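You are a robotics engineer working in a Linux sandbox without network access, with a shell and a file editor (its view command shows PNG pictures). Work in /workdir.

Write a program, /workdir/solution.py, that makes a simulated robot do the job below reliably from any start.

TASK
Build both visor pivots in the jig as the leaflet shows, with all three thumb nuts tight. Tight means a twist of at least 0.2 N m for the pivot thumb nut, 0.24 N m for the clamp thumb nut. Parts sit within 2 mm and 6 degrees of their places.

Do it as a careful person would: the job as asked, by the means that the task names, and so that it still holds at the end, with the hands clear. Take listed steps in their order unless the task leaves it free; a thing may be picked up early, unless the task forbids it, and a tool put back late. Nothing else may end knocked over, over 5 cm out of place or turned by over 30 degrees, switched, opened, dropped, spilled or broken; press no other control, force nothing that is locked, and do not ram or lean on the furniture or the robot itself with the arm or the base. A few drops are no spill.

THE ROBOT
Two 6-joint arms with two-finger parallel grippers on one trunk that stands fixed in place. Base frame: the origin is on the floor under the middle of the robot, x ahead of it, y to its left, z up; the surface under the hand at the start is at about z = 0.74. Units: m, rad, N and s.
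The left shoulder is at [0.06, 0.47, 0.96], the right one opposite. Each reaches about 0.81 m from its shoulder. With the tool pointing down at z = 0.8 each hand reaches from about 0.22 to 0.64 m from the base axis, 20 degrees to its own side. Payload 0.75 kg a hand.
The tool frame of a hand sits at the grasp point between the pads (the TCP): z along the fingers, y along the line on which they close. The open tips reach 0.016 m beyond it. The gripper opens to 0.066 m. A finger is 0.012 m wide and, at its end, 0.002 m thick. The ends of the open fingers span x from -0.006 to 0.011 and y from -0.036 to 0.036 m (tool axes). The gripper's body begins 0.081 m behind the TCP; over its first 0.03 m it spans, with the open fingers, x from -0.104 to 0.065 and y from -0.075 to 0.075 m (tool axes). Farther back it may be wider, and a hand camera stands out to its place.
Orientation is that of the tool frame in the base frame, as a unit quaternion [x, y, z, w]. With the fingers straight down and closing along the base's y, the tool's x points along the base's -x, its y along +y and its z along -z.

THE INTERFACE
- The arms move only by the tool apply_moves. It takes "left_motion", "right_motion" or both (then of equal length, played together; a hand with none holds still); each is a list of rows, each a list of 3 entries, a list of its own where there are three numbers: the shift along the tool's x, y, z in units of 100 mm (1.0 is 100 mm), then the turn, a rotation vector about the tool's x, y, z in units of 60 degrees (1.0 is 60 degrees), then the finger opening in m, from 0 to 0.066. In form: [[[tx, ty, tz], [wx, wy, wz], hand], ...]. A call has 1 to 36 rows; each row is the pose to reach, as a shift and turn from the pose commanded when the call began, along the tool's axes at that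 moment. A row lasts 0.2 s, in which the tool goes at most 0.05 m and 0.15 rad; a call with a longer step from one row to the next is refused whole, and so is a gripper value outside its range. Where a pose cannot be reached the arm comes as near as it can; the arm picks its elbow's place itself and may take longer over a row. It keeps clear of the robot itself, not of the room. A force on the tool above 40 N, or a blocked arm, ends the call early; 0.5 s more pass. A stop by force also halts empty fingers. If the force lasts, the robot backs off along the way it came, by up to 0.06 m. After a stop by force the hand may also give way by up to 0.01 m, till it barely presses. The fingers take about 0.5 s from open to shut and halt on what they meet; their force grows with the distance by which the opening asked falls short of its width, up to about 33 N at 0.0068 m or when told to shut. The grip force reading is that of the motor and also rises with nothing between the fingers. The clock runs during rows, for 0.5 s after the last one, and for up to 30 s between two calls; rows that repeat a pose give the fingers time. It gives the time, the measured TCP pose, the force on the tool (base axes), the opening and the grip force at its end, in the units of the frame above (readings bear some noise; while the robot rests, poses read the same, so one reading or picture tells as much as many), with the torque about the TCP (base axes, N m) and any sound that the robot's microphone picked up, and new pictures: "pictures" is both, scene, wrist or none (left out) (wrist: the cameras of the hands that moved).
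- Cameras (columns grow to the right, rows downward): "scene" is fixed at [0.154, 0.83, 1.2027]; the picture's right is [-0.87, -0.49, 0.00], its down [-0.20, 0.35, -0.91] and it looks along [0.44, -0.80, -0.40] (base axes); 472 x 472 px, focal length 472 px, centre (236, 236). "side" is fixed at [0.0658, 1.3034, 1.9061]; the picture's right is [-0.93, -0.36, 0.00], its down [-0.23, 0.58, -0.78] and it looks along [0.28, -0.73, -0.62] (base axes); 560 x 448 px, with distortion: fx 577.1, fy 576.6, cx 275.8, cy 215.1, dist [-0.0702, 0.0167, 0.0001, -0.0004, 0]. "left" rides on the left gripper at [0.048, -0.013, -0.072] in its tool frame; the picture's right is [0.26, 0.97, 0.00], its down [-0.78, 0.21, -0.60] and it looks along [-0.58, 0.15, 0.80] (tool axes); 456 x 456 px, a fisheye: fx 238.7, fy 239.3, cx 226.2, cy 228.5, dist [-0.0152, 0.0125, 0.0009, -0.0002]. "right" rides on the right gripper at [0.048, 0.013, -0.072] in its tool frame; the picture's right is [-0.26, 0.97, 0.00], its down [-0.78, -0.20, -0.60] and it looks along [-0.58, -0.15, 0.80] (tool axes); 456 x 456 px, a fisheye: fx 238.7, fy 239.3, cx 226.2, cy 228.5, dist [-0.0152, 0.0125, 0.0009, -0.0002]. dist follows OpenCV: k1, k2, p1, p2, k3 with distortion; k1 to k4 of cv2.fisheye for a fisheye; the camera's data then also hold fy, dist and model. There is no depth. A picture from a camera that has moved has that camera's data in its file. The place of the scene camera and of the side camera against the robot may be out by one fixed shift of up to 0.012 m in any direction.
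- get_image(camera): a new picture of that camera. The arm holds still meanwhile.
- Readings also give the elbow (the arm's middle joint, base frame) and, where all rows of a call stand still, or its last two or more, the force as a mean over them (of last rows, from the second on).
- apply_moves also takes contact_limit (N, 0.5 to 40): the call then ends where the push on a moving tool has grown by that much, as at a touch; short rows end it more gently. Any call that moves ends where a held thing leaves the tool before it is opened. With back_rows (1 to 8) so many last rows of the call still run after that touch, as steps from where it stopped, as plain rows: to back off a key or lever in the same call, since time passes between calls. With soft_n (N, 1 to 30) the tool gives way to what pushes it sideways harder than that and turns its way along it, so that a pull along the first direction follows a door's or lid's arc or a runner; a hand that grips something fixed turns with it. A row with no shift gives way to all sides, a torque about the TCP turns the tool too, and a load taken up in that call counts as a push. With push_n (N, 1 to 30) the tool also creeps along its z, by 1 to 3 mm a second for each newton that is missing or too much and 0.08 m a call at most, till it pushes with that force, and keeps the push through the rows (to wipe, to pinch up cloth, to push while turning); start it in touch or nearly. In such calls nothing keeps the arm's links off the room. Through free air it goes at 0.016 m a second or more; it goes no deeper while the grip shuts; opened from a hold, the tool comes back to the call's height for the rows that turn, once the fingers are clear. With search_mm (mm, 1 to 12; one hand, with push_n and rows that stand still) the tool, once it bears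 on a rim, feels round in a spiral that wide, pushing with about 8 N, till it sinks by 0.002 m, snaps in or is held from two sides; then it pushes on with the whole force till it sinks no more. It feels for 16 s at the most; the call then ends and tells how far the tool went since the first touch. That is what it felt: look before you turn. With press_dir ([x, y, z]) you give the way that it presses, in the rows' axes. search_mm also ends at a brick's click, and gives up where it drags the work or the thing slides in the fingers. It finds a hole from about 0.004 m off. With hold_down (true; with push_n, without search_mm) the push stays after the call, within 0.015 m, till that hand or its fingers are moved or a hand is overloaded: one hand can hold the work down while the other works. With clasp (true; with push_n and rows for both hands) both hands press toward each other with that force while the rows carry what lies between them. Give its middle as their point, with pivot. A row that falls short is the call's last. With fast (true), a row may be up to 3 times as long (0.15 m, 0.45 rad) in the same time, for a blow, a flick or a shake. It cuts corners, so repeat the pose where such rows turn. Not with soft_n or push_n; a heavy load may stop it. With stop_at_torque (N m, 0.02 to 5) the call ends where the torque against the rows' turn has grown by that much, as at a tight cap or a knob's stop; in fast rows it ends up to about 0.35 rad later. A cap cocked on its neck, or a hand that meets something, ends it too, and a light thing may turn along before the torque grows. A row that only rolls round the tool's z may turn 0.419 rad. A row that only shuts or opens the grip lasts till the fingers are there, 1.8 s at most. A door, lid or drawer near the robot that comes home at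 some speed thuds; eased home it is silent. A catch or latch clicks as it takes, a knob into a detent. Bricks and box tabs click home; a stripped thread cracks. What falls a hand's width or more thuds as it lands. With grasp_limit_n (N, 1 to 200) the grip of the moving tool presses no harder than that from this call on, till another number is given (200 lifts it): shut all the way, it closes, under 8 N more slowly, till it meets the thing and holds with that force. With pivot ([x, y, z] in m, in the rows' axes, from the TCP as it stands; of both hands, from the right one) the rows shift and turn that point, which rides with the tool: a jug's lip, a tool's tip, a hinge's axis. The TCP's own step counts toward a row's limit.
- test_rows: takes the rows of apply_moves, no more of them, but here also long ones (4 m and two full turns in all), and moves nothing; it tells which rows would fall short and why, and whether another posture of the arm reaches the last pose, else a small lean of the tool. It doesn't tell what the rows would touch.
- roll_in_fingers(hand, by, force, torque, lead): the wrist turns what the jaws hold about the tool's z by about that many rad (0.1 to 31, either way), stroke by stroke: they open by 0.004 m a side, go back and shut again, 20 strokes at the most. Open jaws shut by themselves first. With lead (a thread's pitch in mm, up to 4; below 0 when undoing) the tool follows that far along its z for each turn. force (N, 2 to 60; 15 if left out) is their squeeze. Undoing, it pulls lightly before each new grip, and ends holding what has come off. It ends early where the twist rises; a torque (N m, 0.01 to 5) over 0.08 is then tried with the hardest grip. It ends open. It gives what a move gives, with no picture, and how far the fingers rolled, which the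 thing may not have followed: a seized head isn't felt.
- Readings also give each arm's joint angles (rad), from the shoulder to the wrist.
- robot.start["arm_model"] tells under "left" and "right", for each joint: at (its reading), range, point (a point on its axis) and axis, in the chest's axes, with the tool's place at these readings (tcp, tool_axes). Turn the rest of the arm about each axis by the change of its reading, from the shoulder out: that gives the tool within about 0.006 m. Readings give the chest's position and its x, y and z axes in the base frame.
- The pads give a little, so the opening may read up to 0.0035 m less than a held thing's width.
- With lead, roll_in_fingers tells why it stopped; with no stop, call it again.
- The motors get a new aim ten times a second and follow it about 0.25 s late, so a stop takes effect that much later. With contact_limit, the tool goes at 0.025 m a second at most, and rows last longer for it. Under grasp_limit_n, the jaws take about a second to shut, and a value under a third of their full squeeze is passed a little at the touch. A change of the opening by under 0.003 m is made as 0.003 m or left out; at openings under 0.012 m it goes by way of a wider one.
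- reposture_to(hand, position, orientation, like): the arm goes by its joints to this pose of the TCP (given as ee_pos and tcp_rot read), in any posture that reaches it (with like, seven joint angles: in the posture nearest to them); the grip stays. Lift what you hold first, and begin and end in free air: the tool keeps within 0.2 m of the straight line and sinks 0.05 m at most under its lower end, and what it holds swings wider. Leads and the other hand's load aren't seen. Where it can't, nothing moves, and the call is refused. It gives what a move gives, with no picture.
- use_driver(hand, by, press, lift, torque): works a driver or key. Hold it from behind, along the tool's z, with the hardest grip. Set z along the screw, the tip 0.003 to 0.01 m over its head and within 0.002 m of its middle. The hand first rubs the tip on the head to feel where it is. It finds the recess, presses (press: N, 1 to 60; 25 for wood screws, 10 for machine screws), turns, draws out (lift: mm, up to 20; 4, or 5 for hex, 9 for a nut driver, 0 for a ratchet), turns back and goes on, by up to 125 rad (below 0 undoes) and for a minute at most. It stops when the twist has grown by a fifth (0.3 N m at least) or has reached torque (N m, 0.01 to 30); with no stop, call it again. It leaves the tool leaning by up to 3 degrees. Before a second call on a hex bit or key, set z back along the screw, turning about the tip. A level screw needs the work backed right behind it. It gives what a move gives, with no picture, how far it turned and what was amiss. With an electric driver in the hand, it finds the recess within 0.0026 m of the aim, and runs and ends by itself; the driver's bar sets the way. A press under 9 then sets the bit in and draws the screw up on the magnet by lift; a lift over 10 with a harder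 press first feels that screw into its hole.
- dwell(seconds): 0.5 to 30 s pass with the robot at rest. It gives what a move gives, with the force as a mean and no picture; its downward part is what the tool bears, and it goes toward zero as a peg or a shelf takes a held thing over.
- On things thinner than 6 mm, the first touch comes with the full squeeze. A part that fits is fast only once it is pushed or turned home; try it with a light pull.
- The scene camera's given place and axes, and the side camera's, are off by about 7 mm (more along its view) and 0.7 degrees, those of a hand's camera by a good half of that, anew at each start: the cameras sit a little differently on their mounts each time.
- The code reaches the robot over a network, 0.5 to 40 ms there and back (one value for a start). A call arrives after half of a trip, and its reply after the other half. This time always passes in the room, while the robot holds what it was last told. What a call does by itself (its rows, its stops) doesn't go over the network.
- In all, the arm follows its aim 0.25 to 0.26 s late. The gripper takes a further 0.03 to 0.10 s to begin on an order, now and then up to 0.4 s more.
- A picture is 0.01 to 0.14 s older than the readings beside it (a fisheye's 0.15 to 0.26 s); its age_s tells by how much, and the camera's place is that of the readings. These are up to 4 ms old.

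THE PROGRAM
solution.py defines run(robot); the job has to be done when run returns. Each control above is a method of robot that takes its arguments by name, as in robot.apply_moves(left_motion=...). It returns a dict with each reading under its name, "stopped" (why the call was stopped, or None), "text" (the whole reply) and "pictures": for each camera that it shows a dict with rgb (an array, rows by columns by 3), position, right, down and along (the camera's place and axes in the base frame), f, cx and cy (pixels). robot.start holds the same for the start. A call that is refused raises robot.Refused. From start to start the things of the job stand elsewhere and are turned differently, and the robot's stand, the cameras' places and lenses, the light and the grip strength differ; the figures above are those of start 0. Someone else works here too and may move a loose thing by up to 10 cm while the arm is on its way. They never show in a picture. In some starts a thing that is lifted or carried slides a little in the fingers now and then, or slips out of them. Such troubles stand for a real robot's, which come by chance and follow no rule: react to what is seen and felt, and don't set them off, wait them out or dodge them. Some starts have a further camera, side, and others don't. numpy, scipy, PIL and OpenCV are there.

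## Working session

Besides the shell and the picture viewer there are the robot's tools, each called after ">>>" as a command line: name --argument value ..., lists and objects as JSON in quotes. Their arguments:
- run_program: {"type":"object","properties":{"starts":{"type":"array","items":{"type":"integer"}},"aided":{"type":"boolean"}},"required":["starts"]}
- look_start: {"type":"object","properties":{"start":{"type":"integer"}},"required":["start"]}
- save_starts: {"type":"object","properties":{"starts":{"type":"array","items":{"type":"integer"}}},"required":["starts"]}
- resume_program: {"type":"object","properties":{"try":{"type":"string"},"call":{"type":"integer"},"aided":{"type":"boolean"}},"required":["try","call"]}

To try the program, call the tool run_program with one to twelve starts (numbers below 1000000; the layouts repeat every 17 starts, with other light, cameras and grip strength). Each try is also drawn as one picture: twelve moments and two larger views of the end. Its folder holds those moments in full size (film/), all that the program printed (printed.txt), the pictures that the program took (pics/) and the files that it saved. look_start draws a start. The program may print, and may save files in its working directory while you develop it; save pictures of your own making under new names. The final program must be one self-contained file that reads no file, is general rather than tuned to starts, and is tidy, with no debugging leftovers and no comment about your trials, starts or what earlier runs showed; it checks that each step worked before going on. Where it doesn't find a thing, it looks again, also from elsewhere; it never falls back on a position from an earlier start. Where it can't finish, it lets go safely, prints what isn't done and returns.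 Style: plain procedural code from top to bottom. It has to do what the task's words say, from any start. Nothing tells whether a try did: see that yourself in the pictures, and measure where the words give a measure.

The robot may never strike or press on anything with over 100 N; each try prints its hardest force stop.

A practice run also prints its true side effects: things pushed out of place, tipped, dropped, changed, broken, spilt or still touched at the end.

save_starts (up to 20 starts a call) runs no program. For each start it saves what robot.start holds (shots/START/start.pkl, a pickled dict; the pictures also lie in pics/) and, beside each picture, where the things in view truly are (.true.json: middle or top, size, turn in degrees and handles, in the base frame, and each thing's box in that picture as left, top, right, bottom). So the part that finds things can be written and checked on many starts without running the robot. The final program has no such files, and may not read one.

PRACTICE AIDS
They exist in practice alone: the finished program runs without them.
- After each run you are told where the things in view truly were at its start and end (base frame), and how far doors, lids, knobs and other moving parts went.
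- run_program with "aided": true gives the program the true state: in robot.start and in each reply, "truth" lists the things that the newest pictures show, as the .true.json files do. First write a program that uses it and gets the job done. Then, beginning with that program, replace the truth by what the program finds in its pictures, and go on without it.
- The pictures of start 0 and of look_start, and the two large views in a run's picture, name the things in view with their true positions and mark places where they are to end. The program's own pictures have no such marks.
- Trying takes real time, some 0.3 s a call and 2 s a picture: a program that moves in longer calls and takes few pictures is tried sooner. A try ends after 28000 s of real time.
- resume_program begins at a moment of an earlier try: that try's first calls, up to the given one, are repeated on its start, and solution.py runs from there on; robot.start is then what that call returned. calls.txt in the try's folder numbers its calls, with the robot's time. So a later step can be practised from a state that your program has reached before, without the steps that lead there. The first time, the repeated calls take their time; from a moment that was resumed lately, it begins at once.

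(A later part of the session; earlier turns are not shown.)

```bash
cd /workdir && cat src/f_grip.py src/dev.py
```

```text
# ---------------------------------------------------------------- planning grips and resting places

# For each part: where along it the pads take it, how high over its foot the fingertips end, its width there.
GRIPS = dict(plate=(13.5, 3.0, 53.3), clamp=(0, 5.5, 31.5), pawl=(-3, 3.5, 11.8), buffer=(0, 3.2, 12.5),
             catch=(13.5, 3.5, 12.0), wheel=(0, 3.3, 36.5), cover=(4, 2.8, 54.2), nut=(0, 4.2, 25.0))
CELL = 2.5
CORNER = np.array([150, -750])
TAKEN = 99


def use(hand):
    """Gets the other arm out of this hand's way."""
    park(HANDS[hand == 'left'])


def standing(skip=None):
    """All that stands on the table, as (kind, pose)."""
    jig = state['things']['jig']
    return [('board', state['things'][hand]) for hand in HANDS] + [('jig', jig)] * (skip != 'jig') \
        + [(kind, jig @ T) for kind, T in state['built'] if skip != 'jig'] \
        + [(part['kind'], part['pose']) for part in state['loose'] if part is not skip]


def hand_points(opening):
    """Points on the fingers and on the gripper's body."""
    blade = FINGER[0].reshape(2, 2, 2, 3)
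    blade = np.array([blade[0] + (blade[1] - blade[0]) * k for k in (0, 0.07, 0.2, 0.4, 0.7, 1)])
    points = np.concatenate([(blade[:, 0] + (blade[:, 1] - blade[:, 0]) * k).reshape(-1, 3) for k in (0, 0.5, 1)])
    points = points + [0, opening / 2, 0]
    return np.r_[points, points * [1, -1, 1], [(x, y, -81) for x in (-104, 0, 65) for y in (-75, 0, 75)]]


def room(T, opening, things):
    """How near the hand comes to the table or to these things."""
    points = apply(T, hand_points(opening))
    gaps = [points[:, 2].min() - TABLE]
    for kind, U in things:
        if norm(U[:2, 3] - T[:2, 3]) < 2 * SHAPES[kind]['size'] + 120:
            bodies = SHAPES[kind]['solids'] if is_over('jig', U[:3, 3]) else [SHAPES[kind]['hull']]
            gaps += [-depth_in(planes, apply(inv(U), points)).max() for planes in bodies]
    return min(gaps)


def grip_on(kind, spin, pitch=0.0, roll=0.0, x=None, back=0.0):
    """The tool's pose in the part's frame. Nuts are taken on the tool's axis, all else in the middle of the pads."""
    pad = 0.5 if kind in ('nut', 'clamp') and not pitch else 4.0
    return flat(GRIPS[kind][0] if x is None else x, 0, GRIPS[kind][1] + 2.5, spin) @ DOWN @ turn(y=pitch) \
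        @ turn(x=roll) @ shift(-pad, 0, 2.5 - TIP - back)


def spins(kind):
    return np.radians(np.arange(0, 360, 15 if SHAPES[kind].get('round') else 180))


def reachable(hand, T, limit=REACH - 10):
    """Whether the hand gets to a pose and to the place above it, with some turn of the wrist to spare."""
    if max(stretch(hand, T), stretch(hand, T @ shift(z=-30))) > limit:
        return False
    q = posture(hand, T)
    return q is not None and abs(q[5]) < HIGHEST[5] - 0.2


def free_opening(T, width, things):
    """The opening with which the hand best gets down to a grip, and the room that it then has."""
    openings = [min(OPEN, width + extra) for extra in (14, 10, 7)]
    return max(((o, min(2.5, room(T, o, things), (o - width) / 2 - 2.5)) for o in openings), key=lambda c: c[1])


def floor_plan(skip):
    """The height of the free surfaces over the table, and TAKEN elsewhere."""
    plan = np.zeros((260, 600), np.uint8)
    for kind, T in standing(skip):
        outline = cv2.convexHull(cells_of(apply(T, SHAPES[kind]['corners']))[:, ::-1].astype(np.int32))
        cv2.fillConvexPoly(plan, outline, 8 if kind == 'board' else TAKEN)
    return plan


def cells_of(points):
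    return np.round((points[..., :2] - CORNER) / CELL).astype(int).clip(0, (259, 599))


def footprint(kind, margin):
    """Points that cover a part's outline, widened by a margin."""
    low, high = SHAPES[kind]['corners'].min(0) - margin, SHAPES[kind]['corners'].max(0) + margin
    xs, ys = (np.linspace(a, b, int((b - a) / 7) + 2) for a, b in zip(low[:2], high[:2]))
    points = np.array([(x, y, 0) for x in xs for y in ys])
    return points[norm(points) < high[0] + 1] if SHAPES[kind].get('round') else points


def resting_places(part, takers):
    """Poses in which a part would lie flat and free where one of these hands reaches it from straight above."""
    kind, plan, front = part['kind'], floor_plan(part), state['front']
    sides = [state['things'][hand][1, 3] for hand in HANDS]
    grid = np.array([(x, y, 0) for x in np.arange(front + 30, front + 290, 8.0)
                     for y in np.arange(sides[1] - 100, sides[0] + 100, 8.0)])
    far = np.min([norm((grid - arms[hand]['shoulder'])[:, :2]) for hand in takers], 0)
    grid, places = grid[(far < REACH - 24) & (far > 290)], []
    for margin in (24, 15):
        for yaw in np.radians(np.arange(0, 360, 15)):
            U = turn(z=yaw) @ shift(-GRIPS[kind][0])
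            points = grid[:, None] + apply(U, footprint(kind, margin))
            heights = plan[tuple(np.moveaxis(cells_of(points), -1, 0))]
            good = (np.ptp(heights, axis=1) == 0) & (heights[:, 0] < TAKEN) & (points[..., 0].min(1) > front)
            cost = norm(grid[:, :2] - middle_of(part)[:2]) + 300 * (margin < 20)
            places += [(cost[k], shift(*grid[k, :2], TABLE + heights[k, 0].item()) @ U) for k in np.flatnonzero(good)]
    return np.array([T for _, T in sorted(places, key=lambda pair: pair[0])]).reshape(-1, 4, 4)


def rough_grips(part):
    """All ways to take a part as it lies, the plainest first: (tool in the part's frame, width)."""
    kind, found = part['kind'], []
    x, _, width = GRIPS[kind]
    places = [(spin, x, width, 0) for spin in spins(kind)]
    if kind in ('pawl', 'catch'):
        middle, length = SHAPES[kind]['middle'][0], np.ptp(SHAPES[kind]['corners'][:, 0])
        places += [(spin, middle + d, width, 0.1) for spin in spins(kind) for d in (-5, 5)]
        places += [(spin + np.pi / 2, middle, length, 0.5) for spin in spins(kind)]
    if kind in ('plate', 'cover'):
        places += [(spin, other, width, 0.2) for spin in spins(kind) for other in (-8, 26, 42)]
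    for spin, x, width, cost in places:
        for pitch in np.radians(np.arange(-135, 225, 7.5)):
            for roll in [0] + [k * 3 / width for k in (-1, 1)]:
                G = grip_on(kind, spin, pitch, roll, x)
                lean = tilt_of(part['pose'] @ G @ DOWN)
                if lean < 0.9:
                    found.append((cost + lean + tilt_of(G @ DOWN) + abs(roll) * width / 8, G, width))
    return [(G, width) for _, G, width in sorted(found, key=lambda c: c[0])]


def plan_move(part, takers):
    """A way to take a part and lay it down flat for one of the takers: (hand, grip, opening, tool at the end)."""
    things, grips = standing(part), rough_grips(part)
    nearest = sorted(HANDS, key=lambda h: norm(middle_of(part) - arms[h]['shoulder']))
    for goals in (resting_places(part, takers), resting_places(part, nearest[:1])):
        for needed in (2.0, 0.7):
            for hand in nearest:
                for G, width in grips:
                    if stretch(hand, part['pose'] @ G) > REACH - 10:
                        continue
                    opening, gap = free_opening(part['pose'] @ G, width, things)
                    if gap < needed:
                        G = G @ shift(z=-1.5)
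                        opening, gap = free_opening(part['pose'] @ G, width, things)
                    if gap < needed or not reachable(hand, part['pose'] @ G):
                        continue
                    end = way_down(hand, goals @ righted(part['kind'], G), opening, things)
                    if end is not None:
                        return hand, G, opening, end
    return None


def way_down(hand, ends, opening, things):
    """An early one of these poses of the tool that the hand reaches with room to let go, or None."""
    far = norm((ends @ [0, 0, -WRIST, 1])[:, :3] - arms[hand]['shoulder'])
    ends = ends[(far < REACH - 20) & (far > 300)][:200:5]
    return next((T for T in ends if reachable(hand, T) and room(T, opening, things) > 1), None)


def righted(kind, G):
    """The tool's pose to a resting place when it sets a part down as upright as the hand's lean allows."""
    lean, pad = tilt_of(G @ DOWN), apply(G, [4, 0, TIP - 2.5])
    axis = unit(np.cross(G[:3, 2], [0, 0, -1]))
    U = shift(*pad) @ turn(*axis * max(0, lean - 0.8)) @ shift(*-pad)
    tips = apply(U @ G, hand_points(15))[:, 2].min()
    return shift(z=max(1 - lowest(kind, U), 2.2 - tips)) @ U @ G


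# ---------------------------------------------------------------- taking and laying down

def settle_at(hand, goal, tolerance=1.2, **options):
    """Moves to a pose, and again while it has come to rest off it."""
    move(hand, goal, pace=14, rest=1, **options)
    gap = pose_gap(goal, tool(hand))
    note('   arrive', gap * [1, 1, 1, 1e3, 1e3, 1e3])  #D
    for _ in range(3):
        if abs(pose_gap(goal, tool(hand))[:3]).max() > tolerance:
            move(hand, goal, rest=1, **options)
            note('   again ', pose_gap(goal, tool(hand)) * [1, 1, 1, 1e3, 1e3, 1e3])  #D


def in_hand(hand, view, slack=1.0):
    """Fits the held part to a view of the fingers. Tells whether it is still there."""
    hold, view = arms[hand]['holds'], dict(prepare(view), q=None)
    kind, expected = hold['kind'], hold['pose']
    spread = np.array([2, 1, 0.5, 0.01, 0.03, 0.02]) * slack
    if SHAPES[kind].get('round'):
        expected = expected @ turn(z=-yaw_of(DOWN @ expected))
        spread[5] = 0.001
    starts = [expected, slide(kind, [expected], view, 12)[0][1]]
    result = max((fit(kind, T, [view], spread, prior=expected) for T in starts), key=lambda r: r['score'])
    note('   in hand', kind, unstep(inv(expected) @ result['pose']) * [1, 1, 1, 1e3, 1e3, 1e3],  #D
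         round(result['score'], 2), round(result['seen'], 2), 'gap %.1f' % gap_of(hand))  #D
    hold['pose'] = result['pose']
    return result['score'] > 0.35


def take(hand, part, G, opening):
    """Picks a part up with the grip G. Tells whether the hand has it."""
    kind = part['kind']
    use(hand)
    arms[hand]['opening'] = opening
    view = look_from(hand, part['pose'] @ G @ shift(z=-30))
    start = slide(kind, [part['pose']], view, 16)[0][1]
    result = fit(kind, start, [view], [4, 4, 0.1, 0.002, 0.002, 0.001 if SHAPES[kind].get('round') else 0.05])
    keep('hover', view, kind=kind, pose=result['pose'])  #D
    note('take', hand, kind, unstep(inv(part['pose']) @ result['pose']) * [1, 1, 1, 1e3, 1e3, 1e3],  #D
         round(result['score'], 2))  #D
    if result['score'] < 0.4:
        return False
    part['pose'] = result['pose']
    settle_at(hand, part['pose'] @ G)
    set_fingers(hand, 0, pictures='wrist', grasp_limit_n=200)
    held = inv(tool(hand)) @ part['pose']
    held[1, 3] -= apply(held, [apply(G, [4, 0, TIP - 2.5])[0], 0, 5])[1]
    view = take_view(hand)
    arms[hand]['holds'] = dict(kind=kind, pose=held, gap=gap_of(hand))
    state['loose'] = [other for other in state['loose'] if other is not part]
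    gripped = gap_of(hand) > 4 and in_hand(hand, view)
    keep('closed', view, kind=kind, held=arms[hand]['holds']['pose'])  #D
    if gripped:
        draw_back(hand)
    else:
        let_go(hand, opening)
    return gripped


def let_go(hand, opening):
    """Opens the fingers and draws them back from what they held."""
    if arms[hand]['holds']:
        release(hand)
    set_fingers(hand, min(OPEN, opening))
    draw_back(hand)


def put_down(hand, end, opening):
    travel(hand, end @ shift(z=-30))
    move(hand, end, pace=14, rest=1)
    let_go(hand, opening)


def lay_aside(part, takers):
    """Lays a part down flat and free, if it can be where one of the takers reaches it."""
    plan = plan_move(part, takers)
    if plan is None:
        raise Trouble('there is no way to take the %s' % part['kind'])
    hand, G, opening, end = plan
    note('lay aside', hand, part['kind'], 'grip', show(G @ DOWN), 'to', show(end @ DOWN))  #D
    if take(hand, part, G, opening):
        put_down(hand, end, opening)


def free_hand(hand):
    """After a mishap: lays down what the hand holds, or lets go where it is, and lifts it clear."""
    hold = arms[hand]['holds']
    if hold:
        draw_back(hand)
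        part, opening = dict(kind=hold['kind'], pose=tool(hand) @ hold['pose']), min(OPEN, hold['gap'] + 10)
        end = way_down(hand, resting_places(part, [hand]) @ righted(hold['kind'], inv(hold['pose'])), opening, standing())
        if end is None:
            raise Trouble('there is no room to lay down the %s' % hold['kind'])
        put_down(hand, end, opening)
    elif tool(hand)[2, 3] < CLEAR - 40:
        let_go(hand, gap_of(hand) + 9)


import pickle, time, traceback
LOG = []; TRUTH = {}; MOVES = []; SNAPS = {}
DBG = open('dbg.txt', 'w')
np.set_printoptions(suppress=True, precision=1, linewidth=220)
def note(*a):
    print('[%d %.0fs]' % (state.get('calls', 0), state['reply']['time']), *a, file=DBG, flush=True)
_call = call
def call(control, **arguments):
    state['calls'] = state.get('calls', 0) + 1
    r = _call(control, **arguments)
    extra = [l for l in r['text'].split('\n') if not l.startswith(('left_', 'right_', 'time', 'chest', 'left joints', 'right joints', 'stops so far'))]
    if extra or r['stopped']: note('  >', control, extra)
    for t in r.get('truth') or []: pass
    return r
def keep(tag, view, **more):
    v = {k: view[k] for k in ('hand', 'q', 'gap', 'lens')}
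    v['png'] = cv2.imencode('.png', view['rgb'])[1]
    LOG.append(dict(tag=tag, view=v, call=state['calls'], truth=state['reply'].get('truth'), **more))
_run = run
def run(robot):
    try:
        _run(robot)
    except Exception:
        traceback.print_exc(file=DBG); traceback.print_exc(limit=-2)
    s = dict(robot.start); s['pictures'] = {k: v for k, v in s['pictures'].items() if k in HANDS}
    pickle.dump(dict(start=s, log=LOG, moves=MOVES, snaps=SNAPS, arms=arms, state={k: v for k, v in state.items() if k not in ('robot', 'reply', 'views')}), open('log.pkl', 'wb'))
    DBG.flush()
NAMES={'back plate':'plate','ratchet wheel':'wheel','pawl':'pawl','buffer':'buffer','release catch':'catch','pivot cover':'cover','pivot thumb nut':'nut','clamp thumb nut':'clamp'}
OFF=dict(plate=8,cover=18,pawl=-13.3,catch=20)
def show(T): return np.r_[T[:3,3],np.degrees(yaw_of(T)),np.degrees(tilt_of(T))]
def true_pose(t): return flat(t['centre'][0]*1e3,t['centre'][1]*1e3,t['foot_top_z'][0]*1e3,np.radians(t['yaw']))@shift(-OFF.get(NAMES.get(t['name']),0))
def true_parts():
    J=[true_pose(t) for t in TRUTH.values() if t['name']=='pivot jig'][0];d=state['things']['jig'][:3,3]-J[:3,3];out=[]
    for t in list(TRUTH.values())[::-1]:
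        if t['name'] in NAMES and not any(p['kind']==NAMES[t['name']] and norm(p['pose'][:3,3]-true_pose(t)[:3,3])<110 for p in out):
            out.append(dict(kind=NAMES[t['name']],pose=shift(*d)@true_pose(t),flat=True))
    return out
def report(kind,side):
    L=state['reply'].get('truth') or [];J=[t for t in L if t['name']=='pivot jig']
    if not J: return
    J=true_pose(J[0])
    if abs(wrap(yaw_of(J)-yaw_of(state['things']['jig'])))>1.5: J=J@turn(z=np.pi)
    c=[(unstep(inv(J@place_of(kind,side))@true_pose(t))*[1,1,1,57.3,57.3,57.3],t['tilt']) for t in L if NAMES.get(t['name'])==kind]
    if c: note('TRUE',kind,side,*min(c,key=lambda d:norm(d[0][:3])))
def snap(label):
    SNAPS[state['calls']] = pickle.dumps((arms, {k: v for k, v in state.items() if k not in ('robot', 'reply', 'views')})); note('=====', label)
```

```bash
cd /workdir && cat src/g_work.py
```

```text
# ---------------------------------------------------------------- the jig and what goes on it

# For each part: its place on the back plate (plate and clamp nut: on the jig), the direction from which the pads
# close on it there (None: any), and the pins that it meets on its way down, each as the part's height over its
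# place when it meets the pin, the place of the hole along the part, and how freely the arm may shake then.
PLACES = dict(plate=((54, 0, DECK), 0, [(6.0, 0, 1)]),
              clamp=((0, 0, 26.5), None, [(16.5, 0, 1)]),
              pawl=((47, 16, 7.5), 0, [(7.6, 0, 1)]),
              buffer=((32, 2, 7.5), np.pi / 2, [(7.6, 0, 1)]),
              catch=((30, -16, 7.5), 0, [(7.6, 10, 1)]),
              wheel=((0, 0, 7.5), 0, [(28.8, 0, 1), (9.1, 0, 0.6)]),
              cover=((0, 0, 17.3), 0, [(19.0, 0, 1), (6.0, 56, 0.4)]),
              nut=((0, 0, 24.8), None, [(11.5, 0, 1)]))
TWISTS = dict(clamp=0.40, nut=0.34)      # N m, with a margin over what is asked
STEPS = [(kind, side) for kind in PLACES for side in (0, 1) if (kind, side) != ('clamp', 1)]


def place_of(kind, side):
    """A part's pose on the jig."""
    under = np.eye(4) if kind in ('plate', 'clamp') else shift(*PLACES['plate'][0])
    return turn(z=side * np.pi) @ under @ shift(*PLACES[kind][0])


def fitting_point(kind, side):
    return apply(place_of(kind, side), [GRIPS[kind][0], 0, 0])


def fitters(kind, side):
    """The hands that reach a part's place from straight above."""
    point = apply(state['things']['jig'], fitting_point(kind, side))
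    return [hand for hand in HANDS if norm((point - arms[hand]['shoulder'])[:2]) < REACH - 17]


def see_work(view, radius=14):
    """Fits the jig, with what is built on it, to a view; the back plate under the hand counts most.
    Tells whether it was there."""
    hold, jig = arms[view['hand']]['holds'], state['things']['jig']
    others = [(hold['kind'], view_tool(view) @ hold['pose'])] if hold else []
    under = (inv(jig) @ view_tool(view))[0, 3]
    SHAPES['work'] = joined([('jig', np.eye(4), 0.3 if len(state['built']) > 1 else 1)] + [
        (kind, T, 1 if kind == 'plate' and T[0, 3] * under > -1000 else 0.3) for kind, T in state['built']])
    jig, spread = flat(*jig[:2, 3], TABLE, yaw_of(jig)), [5, 5, 1, 0.005, 0.005, 0.05]
    starts = [jig @ turn(z=a) for a in np.arange(-(radius // 10), radius // 10 + 1) * 0.02]
    start = slide('work', starts, view, radius, others, blur=1 + radius / 20)[0][1]
    result = max((fit('work', start @ shift(*d), [view], spread, others, start, reaches=(3, 2))
                  for d in ((0, 0), (2.5, 0), (-2.5, 0), (0, 2), (0, -2))), key=lambda r: r['score'])
    result = fit('work', result['pose'], [view], spread, others, start, reaches=(2, 1.5, 1.5))
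    note('   work', unstep(inv(state['things']['jig']) @ result['pose']) * [1, 1, 1, 1e3, 1e3, 1e3],  #D
         round(result['score'], 2), round(result['seen'], 2))  #D
    if result['score'] > 0.35:
        state['things']['jig'] = result['pose']
    return result['score'] > 0.35


def overview(hand, x, y, lean):
    arms[hand]['opening'] = OPEN
    return look_from(hand, within_reach(hand, shift(x, y, 915) @ turn(y=-lean) @ DOWN))


def find_jig(views):
    """Finds the jig again in views from high up, wherever it has been pushed, and then from close by."""
    before = state['things']['jig']
    yaws = yaw_of(before) + np.radians(np.arange(-87, 88, 3))
    for jig in (best_place('jig', fixture_map(views), yaws, -0.7, before[:2, 3], 160), before):
        state['things']['jig'], middle = jig, apply(jig, [0, 0, DECK])
        hand = views[-1]['hand']
        view = look_from(hand, viewpoint(hand, middle, 110, 0, 0))
        keep('drawn', view)  #D
        note('jig at', show(jig))  #D
        if see_work(view, 30):
            return
    raise Trouble('the jig is not to be found')


def cost_of_shifts(shifts):
    """How awkward the work would be with the jig shifted so; endless where some place on it is out of reach."""
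    jig = state['things']['jig']
    points = apply(jig, [fitting_point(*job) for job in STEPS])[:, :2]
    own = [int(side != (jig[1, 0] < 0) or kind == 'clamp') for kind, side in STEPS]
    far = np.array([norm(points + shifts[:, None] - arms[hand]['shoulder'][:2]) for hand in HANDS])
    limit = REACH - np.where(shifts.any(1), 29, 19)
    passed_over = (far[own, :, range(len(own))] > limit + 4).sum(0)
    overhang = (state['front'] + 5 - apply(jig, SHAPES['jig']['corners'])[:, 0].min() - shifts[:, 0]).clip(0)
    return np.where((far.min(0).max(1) < limit) & (overhang < 60), 25 * passed_over + 4 * overhang, np.inf)


def next_pull():
    """The hand and the shift of the next pull that brings all places on the jig within reach; None if they are.
    An arm is strong enough for this only near the line to its shoulder."""
    jig, plan = state['things']['jig'], floor_plan('jig')
    under = np.zeros((121, 121), np.float32)
    outline = np.round(apply(turn(z=yaw_of(jig)), np.c_[box(-133, 133, -53, 53), np.zeros(4)])[:, 1::-1] / CELL)
    cv2.fillConvexPoly(under, outline.astype(np.int32) + 60, 1)
    shifts = np.stack(np.meshgrid(np.arange(-280, 61, 5.0), np.arange(-240, 241, 5.0), indexing='ij'), -1)
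    at, here = jig[:2, 3] + shifts, (56, 48)
    boards, parts = (cv2.filter2D(np.float32(plan == h), -1, under)[tuple(cells_of(at).T)].T for h in (8, TAKEN))
    toll = np.where(boards < boards[here] + 0.5, 150 * (parts > 0.5) + 5 * (boards > 0.5), np.inf)
    legs = []
    for hand, way, slant in product(HANDS, (1, -1), (0, 0.24, -0.24)):
        line = arms[hand]['shoulder'][:2] - at
        along, cost = way * unit(line) @ turn(z=slant)[:2, :2], 60.0
        for length in np.arange(5, 185, 5):
            end = tuple(np.round((shifts + along * length) / 5 + here).astype(int).clip(0, (68, 96)).transpose(2, 0, 1))
            far = np.maximum(norm(line), norm(line - along * length))
            cost = cost + toll[end] + 3 - way + 4 * abs(slant) + np.where(far < REACH + 105, far > REACH + 40, np.inf)
            if length > 15 and length % 10 == 0:
                legs.append((hand, np.r_[along[here] * length, 0], end, cost))
    value = cost_of_shifts(shifts.reshape(-1, 2)).reshape(toll.shape)
    stay = value[here]
    for _ in range(7):
        value = np.min([value] + [cost + value[end] for _, _, end, cost in legs], 0)
    if value[here] == np.inf:
        raise Trouble('there is no room to draw the jig within reach')
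    return min(legs, key=lambda leg: (leg[3] + value[leg[2]])[here])[:2] if value[here] < stay else None


def pull_jig(hand, d):
    """Takes the jig by its middle stud, with one pad behind it, and slides it by d."""
    use(hand)
    stud = apply(state['things']['jig'], [0, 0, 32])
    out = unit((stud - arms[hand]['shoulder']) * [1, 1, 0])
    line = d * np.sign(d @ out)
    for lean in np.arange(0, 1.0, 0.04):
        G = turn(z=np.arctan2(line[1], line[0])) @ turn(y=-lean) @ turn(z=np.pi / 2) @ DOWN @ shift(-4, 0, 5 - TIP)
        if all(reachable(hand, shift(*stud + d * k) @ G, REACH - 12) for k in (0, 1)):
            break
    arms[hand]['opening'] = 28
    view = look_from(hand, shift(*stud) @ G @ shift(z=-45))
    keep('stud', view)  #D
    if not see_work(view, 25):
        raise Trouble('the jig is not where it was')
    stud = apply(state['things']['jig'], [0, 0, 30 + 5 * lean])
    note('pull', hand, stud, d, lean)  #D
    settle_at(hand, shift(*stud) @ G, 2.5)
    set_fingers(hand, 0, grasp_limit_n=200)
    if gap_of(hand) > 3:
        start = tool(hand)
        give = 4 * unit(d) + 25 * (unit(d) - out * (unit(d) @ out)) + [0, 0, 3]
        move(hand, shift(*give) @ start, shift(*d + give) @ start, pace=8, rest=1)
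        regain_command(hand)
        note('   pulled', (tool(hand) - start)[:3, 3], gap_of(hand))  #D
        state['things']['jig'] = shift(*(tool(hand) - start)[:2, 3]) @ state['things']['jig']
    let_go(hand, 28)
    x, y = state['things']['jig'][:2, 3]
    find_jig([overview(hand, x - 30 - 40 * k, y + 50 * k, 0) for k in (-1, 1)])


def plan_fitting(part, side):
    """A grip with which a hand can both take a part and fit it: (hand, grip, opening, pose on the jig), or None."""
    kind, things, found = part['kind'], standing(part), []
    closing = PLACES[kind][1]
    for hand in fitters(kind, side) if part['flat'] else ():
        for spin in spins(kind):
            G = grip_on(kind, spin)
            opening, gap = free_opening(part['pose'] @ G, GRIPS[kind][2], things)
            if gap < 2 or not reachable(hand, part['pose'] @ G):
                continue
            ways = spins(kind)[::3] if closing is None else [closing, closing + np.pi]
            for way in ways if SHAPES[kind].get('round') else [spin]:
                end = state['things']['jig'] @ place_of(kind, side) @ grip_on(kind, way)
                if reachable(hand, end, REACH - 6):
                    cost = sum(abs(posture(hand, T)[5]) for T in (part['pose'] @ G, end)) - gap * 4
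                    found.append((cost, hand, G, opening, way))
    return min(found, key=lambda c: c[0])[1:] if found else None


def aim(hand, kind, side, way, offset):
    """The tool's pose that holds the part at this offset from its place."""
    held = arms[hand]['holds']['pose']
    goal = state['things']['jig'] @ place_of(kind, side) @ offset
    if SHAPES[kind].get('round'):
        goal = goal @ turn(z=way - yaw_of(inv(held) @ DOWN))
    return goal @ inv(held)


def error_of(hand, kind, side):
    """The held part's pose to its place."""
    return inv(state['things']['jig'] @ place_of(kind, side)) @ tool(hand) @ arms[hand]['holds']['pose']


def see_both(hand):
    """Finds the held part and the work in the newest picture."""
    view, kind = take_view(hand), arms[hand]['holds']['kind']
    found = in_hand(hand, view, 2), see_work(view)
    keep('over', view, kind=kind, held=arms[hand]['holds']['pose'], jig=state['things']['jig'],  #D
         built=list(state['built']))  #D
    if not all(found):
        raise Trouble('the %s is not where it should be' % ('jig' if found[0] else kind))


def find_pin(hand, kind, side, way, level, hole, vigour):
    """Sets the held part down on a pin, each time where the hole is then most likely to meet it, till it sinks."""
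    line = np.arange(-3, 3.01, 0.2)
    spots = np.stack(np.meshgrid(line * (hole < 30), line), -1)
    chance = np.exp(-(norm(spots) / 1.0) ** 2) + 0.05 * np.exp(-(norm(spots) / 2.5) ** 2)
    for _ in range(14):
        x, y = spots.reshape(-1, 2)[cv2.GaussianBlur(chance, (0, 0), 2.5).argmax()]
        offset = shift(x, y, level) if hole < 30 else flat(0, 0, level, y / hole)
        peck(hand, aim(hand, kind, side, way, offset), 5, vigour, pictures='wrist')
        see_both(hand)
        miss = apply(error_of(hand, kind, side) @ shift(hole), [0, 0, 0]) - [hole, 0, level]
        note('   peck', level, np.array([x, y]), miss, unstep(error_of(hand, kind, side))[3:] * 1e3,  #D
             'F', np.array(state['reply'][hand + '_ft_force']), arms[hand]['landing'] * 1e3)  #D
        if miss[2] < -2.2:
            return
        chance *= 1 - 0.85 * np.exp(-(norm(spots - miss[:2] * [hole < 30, 1]) / 0.8) ** 4)
    raise Trouble('the %s does not go onto its pin' % kind)


def fit_part(hand, kind, side, way):
    """Carries the held part to its place and pushes it home, or as far as its thread."""
    pins = PLACES[kind][2]
    travel(hand, aim(hand, kind, side, way, shift(z=pins[0][0] + 13)), rest=1, pictures='wrist')
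    see_both(hand)
    note('   hover', unstep(error_of(hand, kind, side)) * [1, 1, 1, 1e3, 1e3, 1e3])  #D
    for pin in pins:
        find_pin(hand, kind, side, way, *pin)
    left = error_of(hand, kind, side)[2, 3] - 5 * (kind in TWISTS)
    bear(hand, [shift(z=-d) @ tool(hand) for d in np.r_[np.arange(0, left, 2.5), left, left]], 3)
    note('   home', unstep(error_of(hand, kind, side)) * [1, 1, 1, 1e3, 1e3, 1e3],  #D
         'F', np.array(state['reply'][hand + '_ft_force']))  #D
    bear(hand, [tool(hand)], None)


def on_its_pin(kind, side, view, height=0.0):
    """Fits a part that should sit this high over its place. Gives its pose to the place, or None."""
    jig = state['things']['jig']
    place, others = jig @ place_of(kind, side), [(other, jig @ T) for other, T in state['built']]
    spread = [0.4, 0.4, 3, 0.02, 0.02, 0.001 if SHAPES[kind].get('round') else 0.1]
    starts = [place @ flat(0, 0, height + z, yaw) for z in (0, 2.5, -2 if height else 6)
              for yaw in ((0, 0.1, -0.1, 0.2) if kind == 'pawl' else (0,))]
    others = [other for other in others if norm(other[1][:3, 3] - place[:3, 3]) > 1]
    result = max((fit(kind, T, [view], spread, others) for T in starts), key=lambda r: r['score'])
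    keep('placed', view, kind=kind, pose=result['pose'], jig=jig, built=list(state['built']))  #D
    note('   placed', kind, unstep(inv(place) @ result['pose']) * [1, 1, 1, 1e3, 1e3, 1e3], round(result['score'], 2))  #D
    return inv(place) @ result['pose'] if result['score'] > 0.4 else None


def tighten(hand, twist):
    """Turns a nut on with the hardest grip till the wrist's give shows this twist. Tells whether it came to that."""
    arm = arms[hand]
    if arm['command'] is None:
        regain_command(hand)
    set_fingers(hand, 0, grasp_limit_n=200)
    for k in range(16):
        angle = arm['sense'] * arm['command'][5] + 0.06
        if angle > HIGHEST[5] or roll(hand, angle)['stopped']:
            break
        felt = WRIST_STIFFNESS * (angle - arm['sense'] * read_joints(hand)[5] - 0.005)
        note('     twist', round(angle, 2), round(felt, 2), state['reply'][hand + '_torque'][2], round(gap_of(hand), 1))  #D
        if felt >= twist:
            return True
        if k > 2 and felt < 0.09:
            break
    return False


def screw_down(hand, kind, side, height):
    """Runs a nut down its stud with a light grip, stroke by stroke, and tightens it."""
    arm, (_, tips, width), trim, heights = arms[hand], GRIPS[kind], 0.0, []

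    def over_stud(z):
        point = apply(state['things']['jig'] @ place_of(kind, side), [0, 0, z + tips + TIP])
        return flat(*point, yaw_of(tool(hand) @ DOWN)) @ DOWN

    for _ in range(24):
        arm['opening'] = width + 12
        roll(hand, -2.7, wait=1, pictures='wrist')
        view = take_view(hand)
        seen = on_its_pin(kind, side, view, height) if see_work(view) else None
        if seen is None:
            raise Trouble('the %s is not on its stud' % kind)
        height = max(0, seen[2, 3])
        heights.append(height)
        off = pose_gap(over_stud(height), tool(hand))[:3]
        note('    stroke', round(height, 1), off, round(trim, 1))  #D
        report(kind, side)  #D
        trim = np.clip(trim + 0.5 * off[2], -8, 8)
        if abs(off).max() > 2.2:
            peck(hand, over_stud(height), 0, 0.7)
        set_fingers(hand, 0, rest=0, grasp_limit_n=12)
        stalled = len(heights) < 2 or 2.5 < height > heights[-2] - 0.3
        bear(hand, [over_stud(height + trim - 1 - 5 * stalled)], None)
        reply = roll(hand, 2.7 if height > 2.5 else 2.1, stop_at_torque=0.1)
        if (reply['stopped'] or height < 2.5) and tighten(hand, TWISTS[kind]):
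            return
        bear(hand, [over_stud(height + trim - 0.8)], None)
    raise Trouble('the %s does not come tight' % kind)


def look_down(hand):
    """Opens the hand wide over the work and finds the work."""
    arms[hand]['opening'] = OPEN
    view = look_from(hand, raised(hand, shift(*tool(hand)[:2, 0] * -10) @ tool(hand), tool(hand)[2, 3] + 5))
    if not see_work(view):
        raise Trouble('the jig is not where it was')
    return view


def finish(hand, kind, side):
    """Lets go of a fitted part, or first screws it down, and looks whether it sits in its place."""
    height, arms[hand]['holds'] = error_of(hand, kind, side)[2, 3], None
    if kind in TWISTS:
        screw_down(hand, kind, side, height)
        bear(hand, [tool(hand)], None)
    here = tool(hand)  #D
    let_go(hand, GRIPS[kind][2] + 9)
    note('   risen', (tool(hand) - here)[:3, 3])  #D
    view = look_down(hand)
    seen = on_its_pin(kind, side, view)
    report(kind, side)  #D
    if seen is None or seen[2, 3] > 2.5:
        raise Trouble('the %s does not sit in its place' % kind)
    state['built'].append((kind, place_of(kind, side)))
    state['mistaken'] = []
    if kind in ('pawl', 'buffer', 'catch', 'wheel'):
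        straighten_pawl(hand, side, view)


def straighten_pawl(hand, side, view):
    """A pawl is free to swing on its pin. Where a view shows it askew, squares it between the pads."""
    for _ in range(2):
        seen = on_its_pin('pawl', side, view)
        report('pawl', side)  #D
        grips = [state['things']['jig'] @ place_of('pawl', side) @ grip_on('pawl', spin) for spin in spins('pawl')]
        grips = [T for T in grips if reachable(hand, T, REACH - 6)]
        if seen is None or abs(yaw_of(seen)) < 0.05 or not grips:
            return
        grip = min(grips, key=lambda T: abs(posture(hand, T)[5] - read_joints(hand)[5]))
        arms[hand]['opening'] = 24
        see_work(look_from(hand, grip @ shift(z=-25)))
        settle_at(hand, state['things']['jig'] @ place_of('pawl', side) @ grip_on(
            'pawl', np.pi * (abs(yaw_of(inv(state['things']['jig'] @ place_of('pawl', side)) @ grip @ DOWN)) > 1.5)))
        set_fingers(hand, 0, grasp_limit_n=200)
        let_go(hand, 22)
        view = look_down(hand)


# ---------------------------------------------------------------- the job

def survey():
    """Views of the whole table, half of them by each hand."""
    views = []
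    for hand, edge, inward in (('left', 560, -1), ('right', -460, 1)):
        use(hand)
        for x, lean, ys in ((300, 0, (0, 200, 400)), (425, 0, (480, 300, 100)), (545, 0.35, (0, 200, 400))):
            views += [overview(hand, x, edge + inward * y, lean) for y in ys]
    for view in views:  #D
        keep('survey', view)  #D
    return views


def jig_views(hand, jig):
    """Views of the jig with the hand turned and leant in many ways."""
    use(hand)
    centre, views = apply(jig, [0, 0, DECK]), []
    out = centre - arms[hand]['shoulder']
    for spin, lean, tip, distance in ((0, 0, 0, 130), (-1.2, 0.5, 0.3, 100), (-2.4, 0.3, -0.3, 140),
                                      (0, 0.7, 0, 80), (1.2, 0.5, -0.35, 100), (2.4, 0.3, 0.3, 140)):
        for more in np.arange(0, 1, 0.05):
            T = shift(*centre) @ turn(z=np.arctan2(out[1], out[0])) @ turn(y=-lean - more) @ turn(x=tip) \
                @ turn(z=spin) @ DOWN @ shift(-10, 0, -distance)
            if reachable(hand, T, REACH - 4):
                views.append(look_from(hand, T))
                break
    for view in views:  #D
        keep('jig', view)  #D
    return views


def take_stock():
    """Finds the jig and all loose parts; the first time also the boards, and the errors of the arms."""
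    views = survey()
    if 'things' in state:
        find_jig(views)
    else:
        for hand in HANDS:
            find_mount(hand, [view for view in views if view['hand'] == hand])
        things = find_fixtures(views)
        calibrate(views + jig_views('right', things['jig']) + jig_views('left', things['jig']), things)
        state['things'] = things
    state['loose'] = find_parts(views)


def fetch(kind, side):
    """Gets a part into a hand that can fit it, first moving it to a better spot if need be."""
    place, other = (apply(state['things']['jig'], fitting_point(kind, k)) for k in (side, 1 - side))
    parts = [part for part in state['loose'] if part['kind'] == kind]
    if not parts:
        raise Trouble('no %s is to be seen' % kind)
    part = min(parts, key=lambda p: (other - place)[1] * middle_of(p)[1] - 1e6 * is_over('jig', middle_of(p)))
    for _ in range(6):
        examine(part)
        plan = plan_fitting(part, side)
        if plan is None:
            lay_aside(part, fitters(kind, side))
        elif take(plan[0], part, *plan[1:3]):
            return plan[0], plan[3]
        if not any(other is part for other in state['loose']):
            part = state['loose'][-1]
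    raise Trouble('the %s cannot be taken' % kind)


def do_step(kind, side):
    for _ in range(8 * (not state['built'] or not all(fitters(*job) for job in STEPS))):
        pull = next_pull()
        if pull is None:
            break
        pull_jig(*pull)
    hand, way = fetch(kind, side)
    fit_part(hand, kind, side, way)
    finish(hand, kind, side)


def run(robot):
    state.update(robot=robot, reply=robot.start, built=[], loose=[], mistaken=[])
    for hand in HANDS:
        set_up_arm(hand, robot.start)
    mishaps, unsure = [], True
    while len(state['built']) < len(STEPS) and mishaps.count(len(state['built'])) < 3 and len(mishaps) < 5:
        try:
            if unsure:
                for hand in HANDS:
                    free_hand(hand)
                take_stock()
            unsure = False
            snap(STEPS[len(state['built'])])  #D
            do_step(*STEPS[len(state['built'])])
        except (Trouble, robot.Refused) as trouble:
            print('Mishap:', trouble)
            note('MISHAP', trouble)  #D
            mishaps.append(len(state['built']))
            unsure = True
    for hand in HANDS:
        for action in (free_hand, park):
            try:
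                action(hand)
            except (Trouble, robot.Refused) as trouble:
                print('Mishap:', trouble)
    left_over = ['%s %d' % (kind, side + 1) for kind, side in STEPS[len(state['built']):]]
    print('Not done: ' + ', '.join(left_over) if left_over else 'Both pivots are built and all three nuts are tight.')
```

```bash
cd /workdir && export OMP_NUM_THREADS=1 OPENBLAS_NUM_THREADS=1 && cat build.py && cat w/t_plan.py && cat > w/lint.py <<'E'
import ast, sys, builtins, symtable, inspect, importlib.util, os
src=open('/workdir/solution.py').read()
top=symtable.symtable(src,'s','exec')
glob={s.get_name() for s in top.get_symbols() if s.is_assigned() or s.is_imported() or s.is_namespace()}
used=set()
def walk(t):
    for s in t.get_symbols():
        if s.is_referenced() and (s.is_global() or t is top):
            used.add(s.get_name())
            if s.get_name() not in glob and not hasattr(builtins,s.get_name()): print('UNDEFINED',s.get_name(),'in',t.get_name())
    for c in t.get_children(): walk(c)
walk(top)
print('unused:',sorted(glob-used))
tree=ast.parse(src)
defs={n.name:n for n in tree.body if isinstance(n,ast.FunctionDef)}
for n in ast.walk(tree):
    if isinstance(n,ast.Call) and isinstance(n.func,ast.Name) and n.func.id in defs:
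        a=defs[n.func.id].args
        if any(isinstance(x,ast.Starred) for x in n.args) or any(k.arg is None for k in n.keywords): continue
        names=[x.arg for x in a.args]; need=len(names)-len(a.defaults)
        given=set(names[:len(n.args)])|{k.arg for k in n.keywords}
        if (len(n.args)>len(names) and not a.vararg) or not set(names[:need])<=given or (not a.kwarg and not given<=set(names)|{x.arg for x in a.kwonlyargs}): print('BAD CALL',n.func.id,n.lineno)
print('long lines',[i+1 for i,l in enumerate(src.split('\n')) if len(l)>124 and not l.endswith('#D')][:20])
E
python build.py dev && python w/lint.py
```

```text
"""python build.py final|dev [files...]"""
import sys,re,glob
mode=sys.argv[1]
files=sys.argv[2:] or sorted(glob.glob('src/[a-z]_*.py'))
text=''.join(open(f).read() for f in files)
if mode=='final': text=''.join(l for l in text.splitlines(True) if not l.rstrip().endswith('#D'))
else: text+=open('src/dev.py').read()
open('solution.py','w').write(text);compile(text,'solution.py','exec');print(len(text.splitlines()),'lines')
import sys,time;sys.path.insert(0,'w')
from data import *
import os;os.chdir('/tmp')
g=lib(*sorted(glob.glob('/workdir/src/[a-z]_*.py')),'/workdir/src/dev.py');G=type('G',(),g);g['note']=lambda *a:None
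for r in sys.argv[1:] or RUNS:
    D,th=calibrated(g,r);G.state.update(things=th,built=[]);G.TRUTH.clear()
    for t in truths(D):G.TRUTH[t['name'],round(t['centre'][1],2)]=t
    G.state['loose']=G.true_parts();t0=time.time()
    P=[];j0=G.show(th['jig'])
    try:
        for k in range(6):
            p=G.next_pull()
            if not p: break
            P.append(p[0][0]+'%d,%d'%tuple(p[1][:2]));th['jig']=G.shift(*p[1])@th['jig']
    except Exception as e: print(r,e,P);continue
    print(r,'front',G.state['front'],j0[[0,1,3]],P,th['jig'][:2,3],'%.1f'%(time.time()-t0))
    for p in G.state['loose']:
        c=G.apply(p['pose'],G.SHAPES[p['kind']]['corners'])
        if max(G.level_at(x) for x in c)>741: p['pose'][2,3]=748
    o=[]
    for kind,side in G.STEPS:
        place=G.apply(th['jig'],G.fitting_point(kind,side));other=G.apply(th['jig'],G.fitting_point(kind,1-side))
        part=min((p for p in G.state['loose'] if p['kind']==kind),key=lambda p:(other-place)[1]*G.middle_of(p)[1]);s=kind[:3]+':'
        for k in range(3):
            pl=G.plan_fitting(part,side)
            if pl: s+=pl[0][0].upper();break
            t0=time.time();pl=G.plan_move(part,G.fitters(kind,side))
            if not pl: s+='NONE';break
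            s+=pl[0][0]+'%d'%np.degrees(G.tilt_of(pl[1]@G.DOWN))+('(%ds)'%(time.time()-t0) if time.time()-t0>3 else '');T=pl[3]@G.inv(pl[1]);part['pose']=G.flat(*T[:2,3],G.level_at(T[:3,3]),G.yaw_of(T))
        o.append(s);G.state['loose']=[p for p in G.state['loose'] if p is not part]
    print('    ',*o)
1812 lines
unused: ['BRASS', 'on_level', 'time', 'true_parts']
long lines [1777, 1792, 1794, 1797, 1801, 1809, 1812]
```

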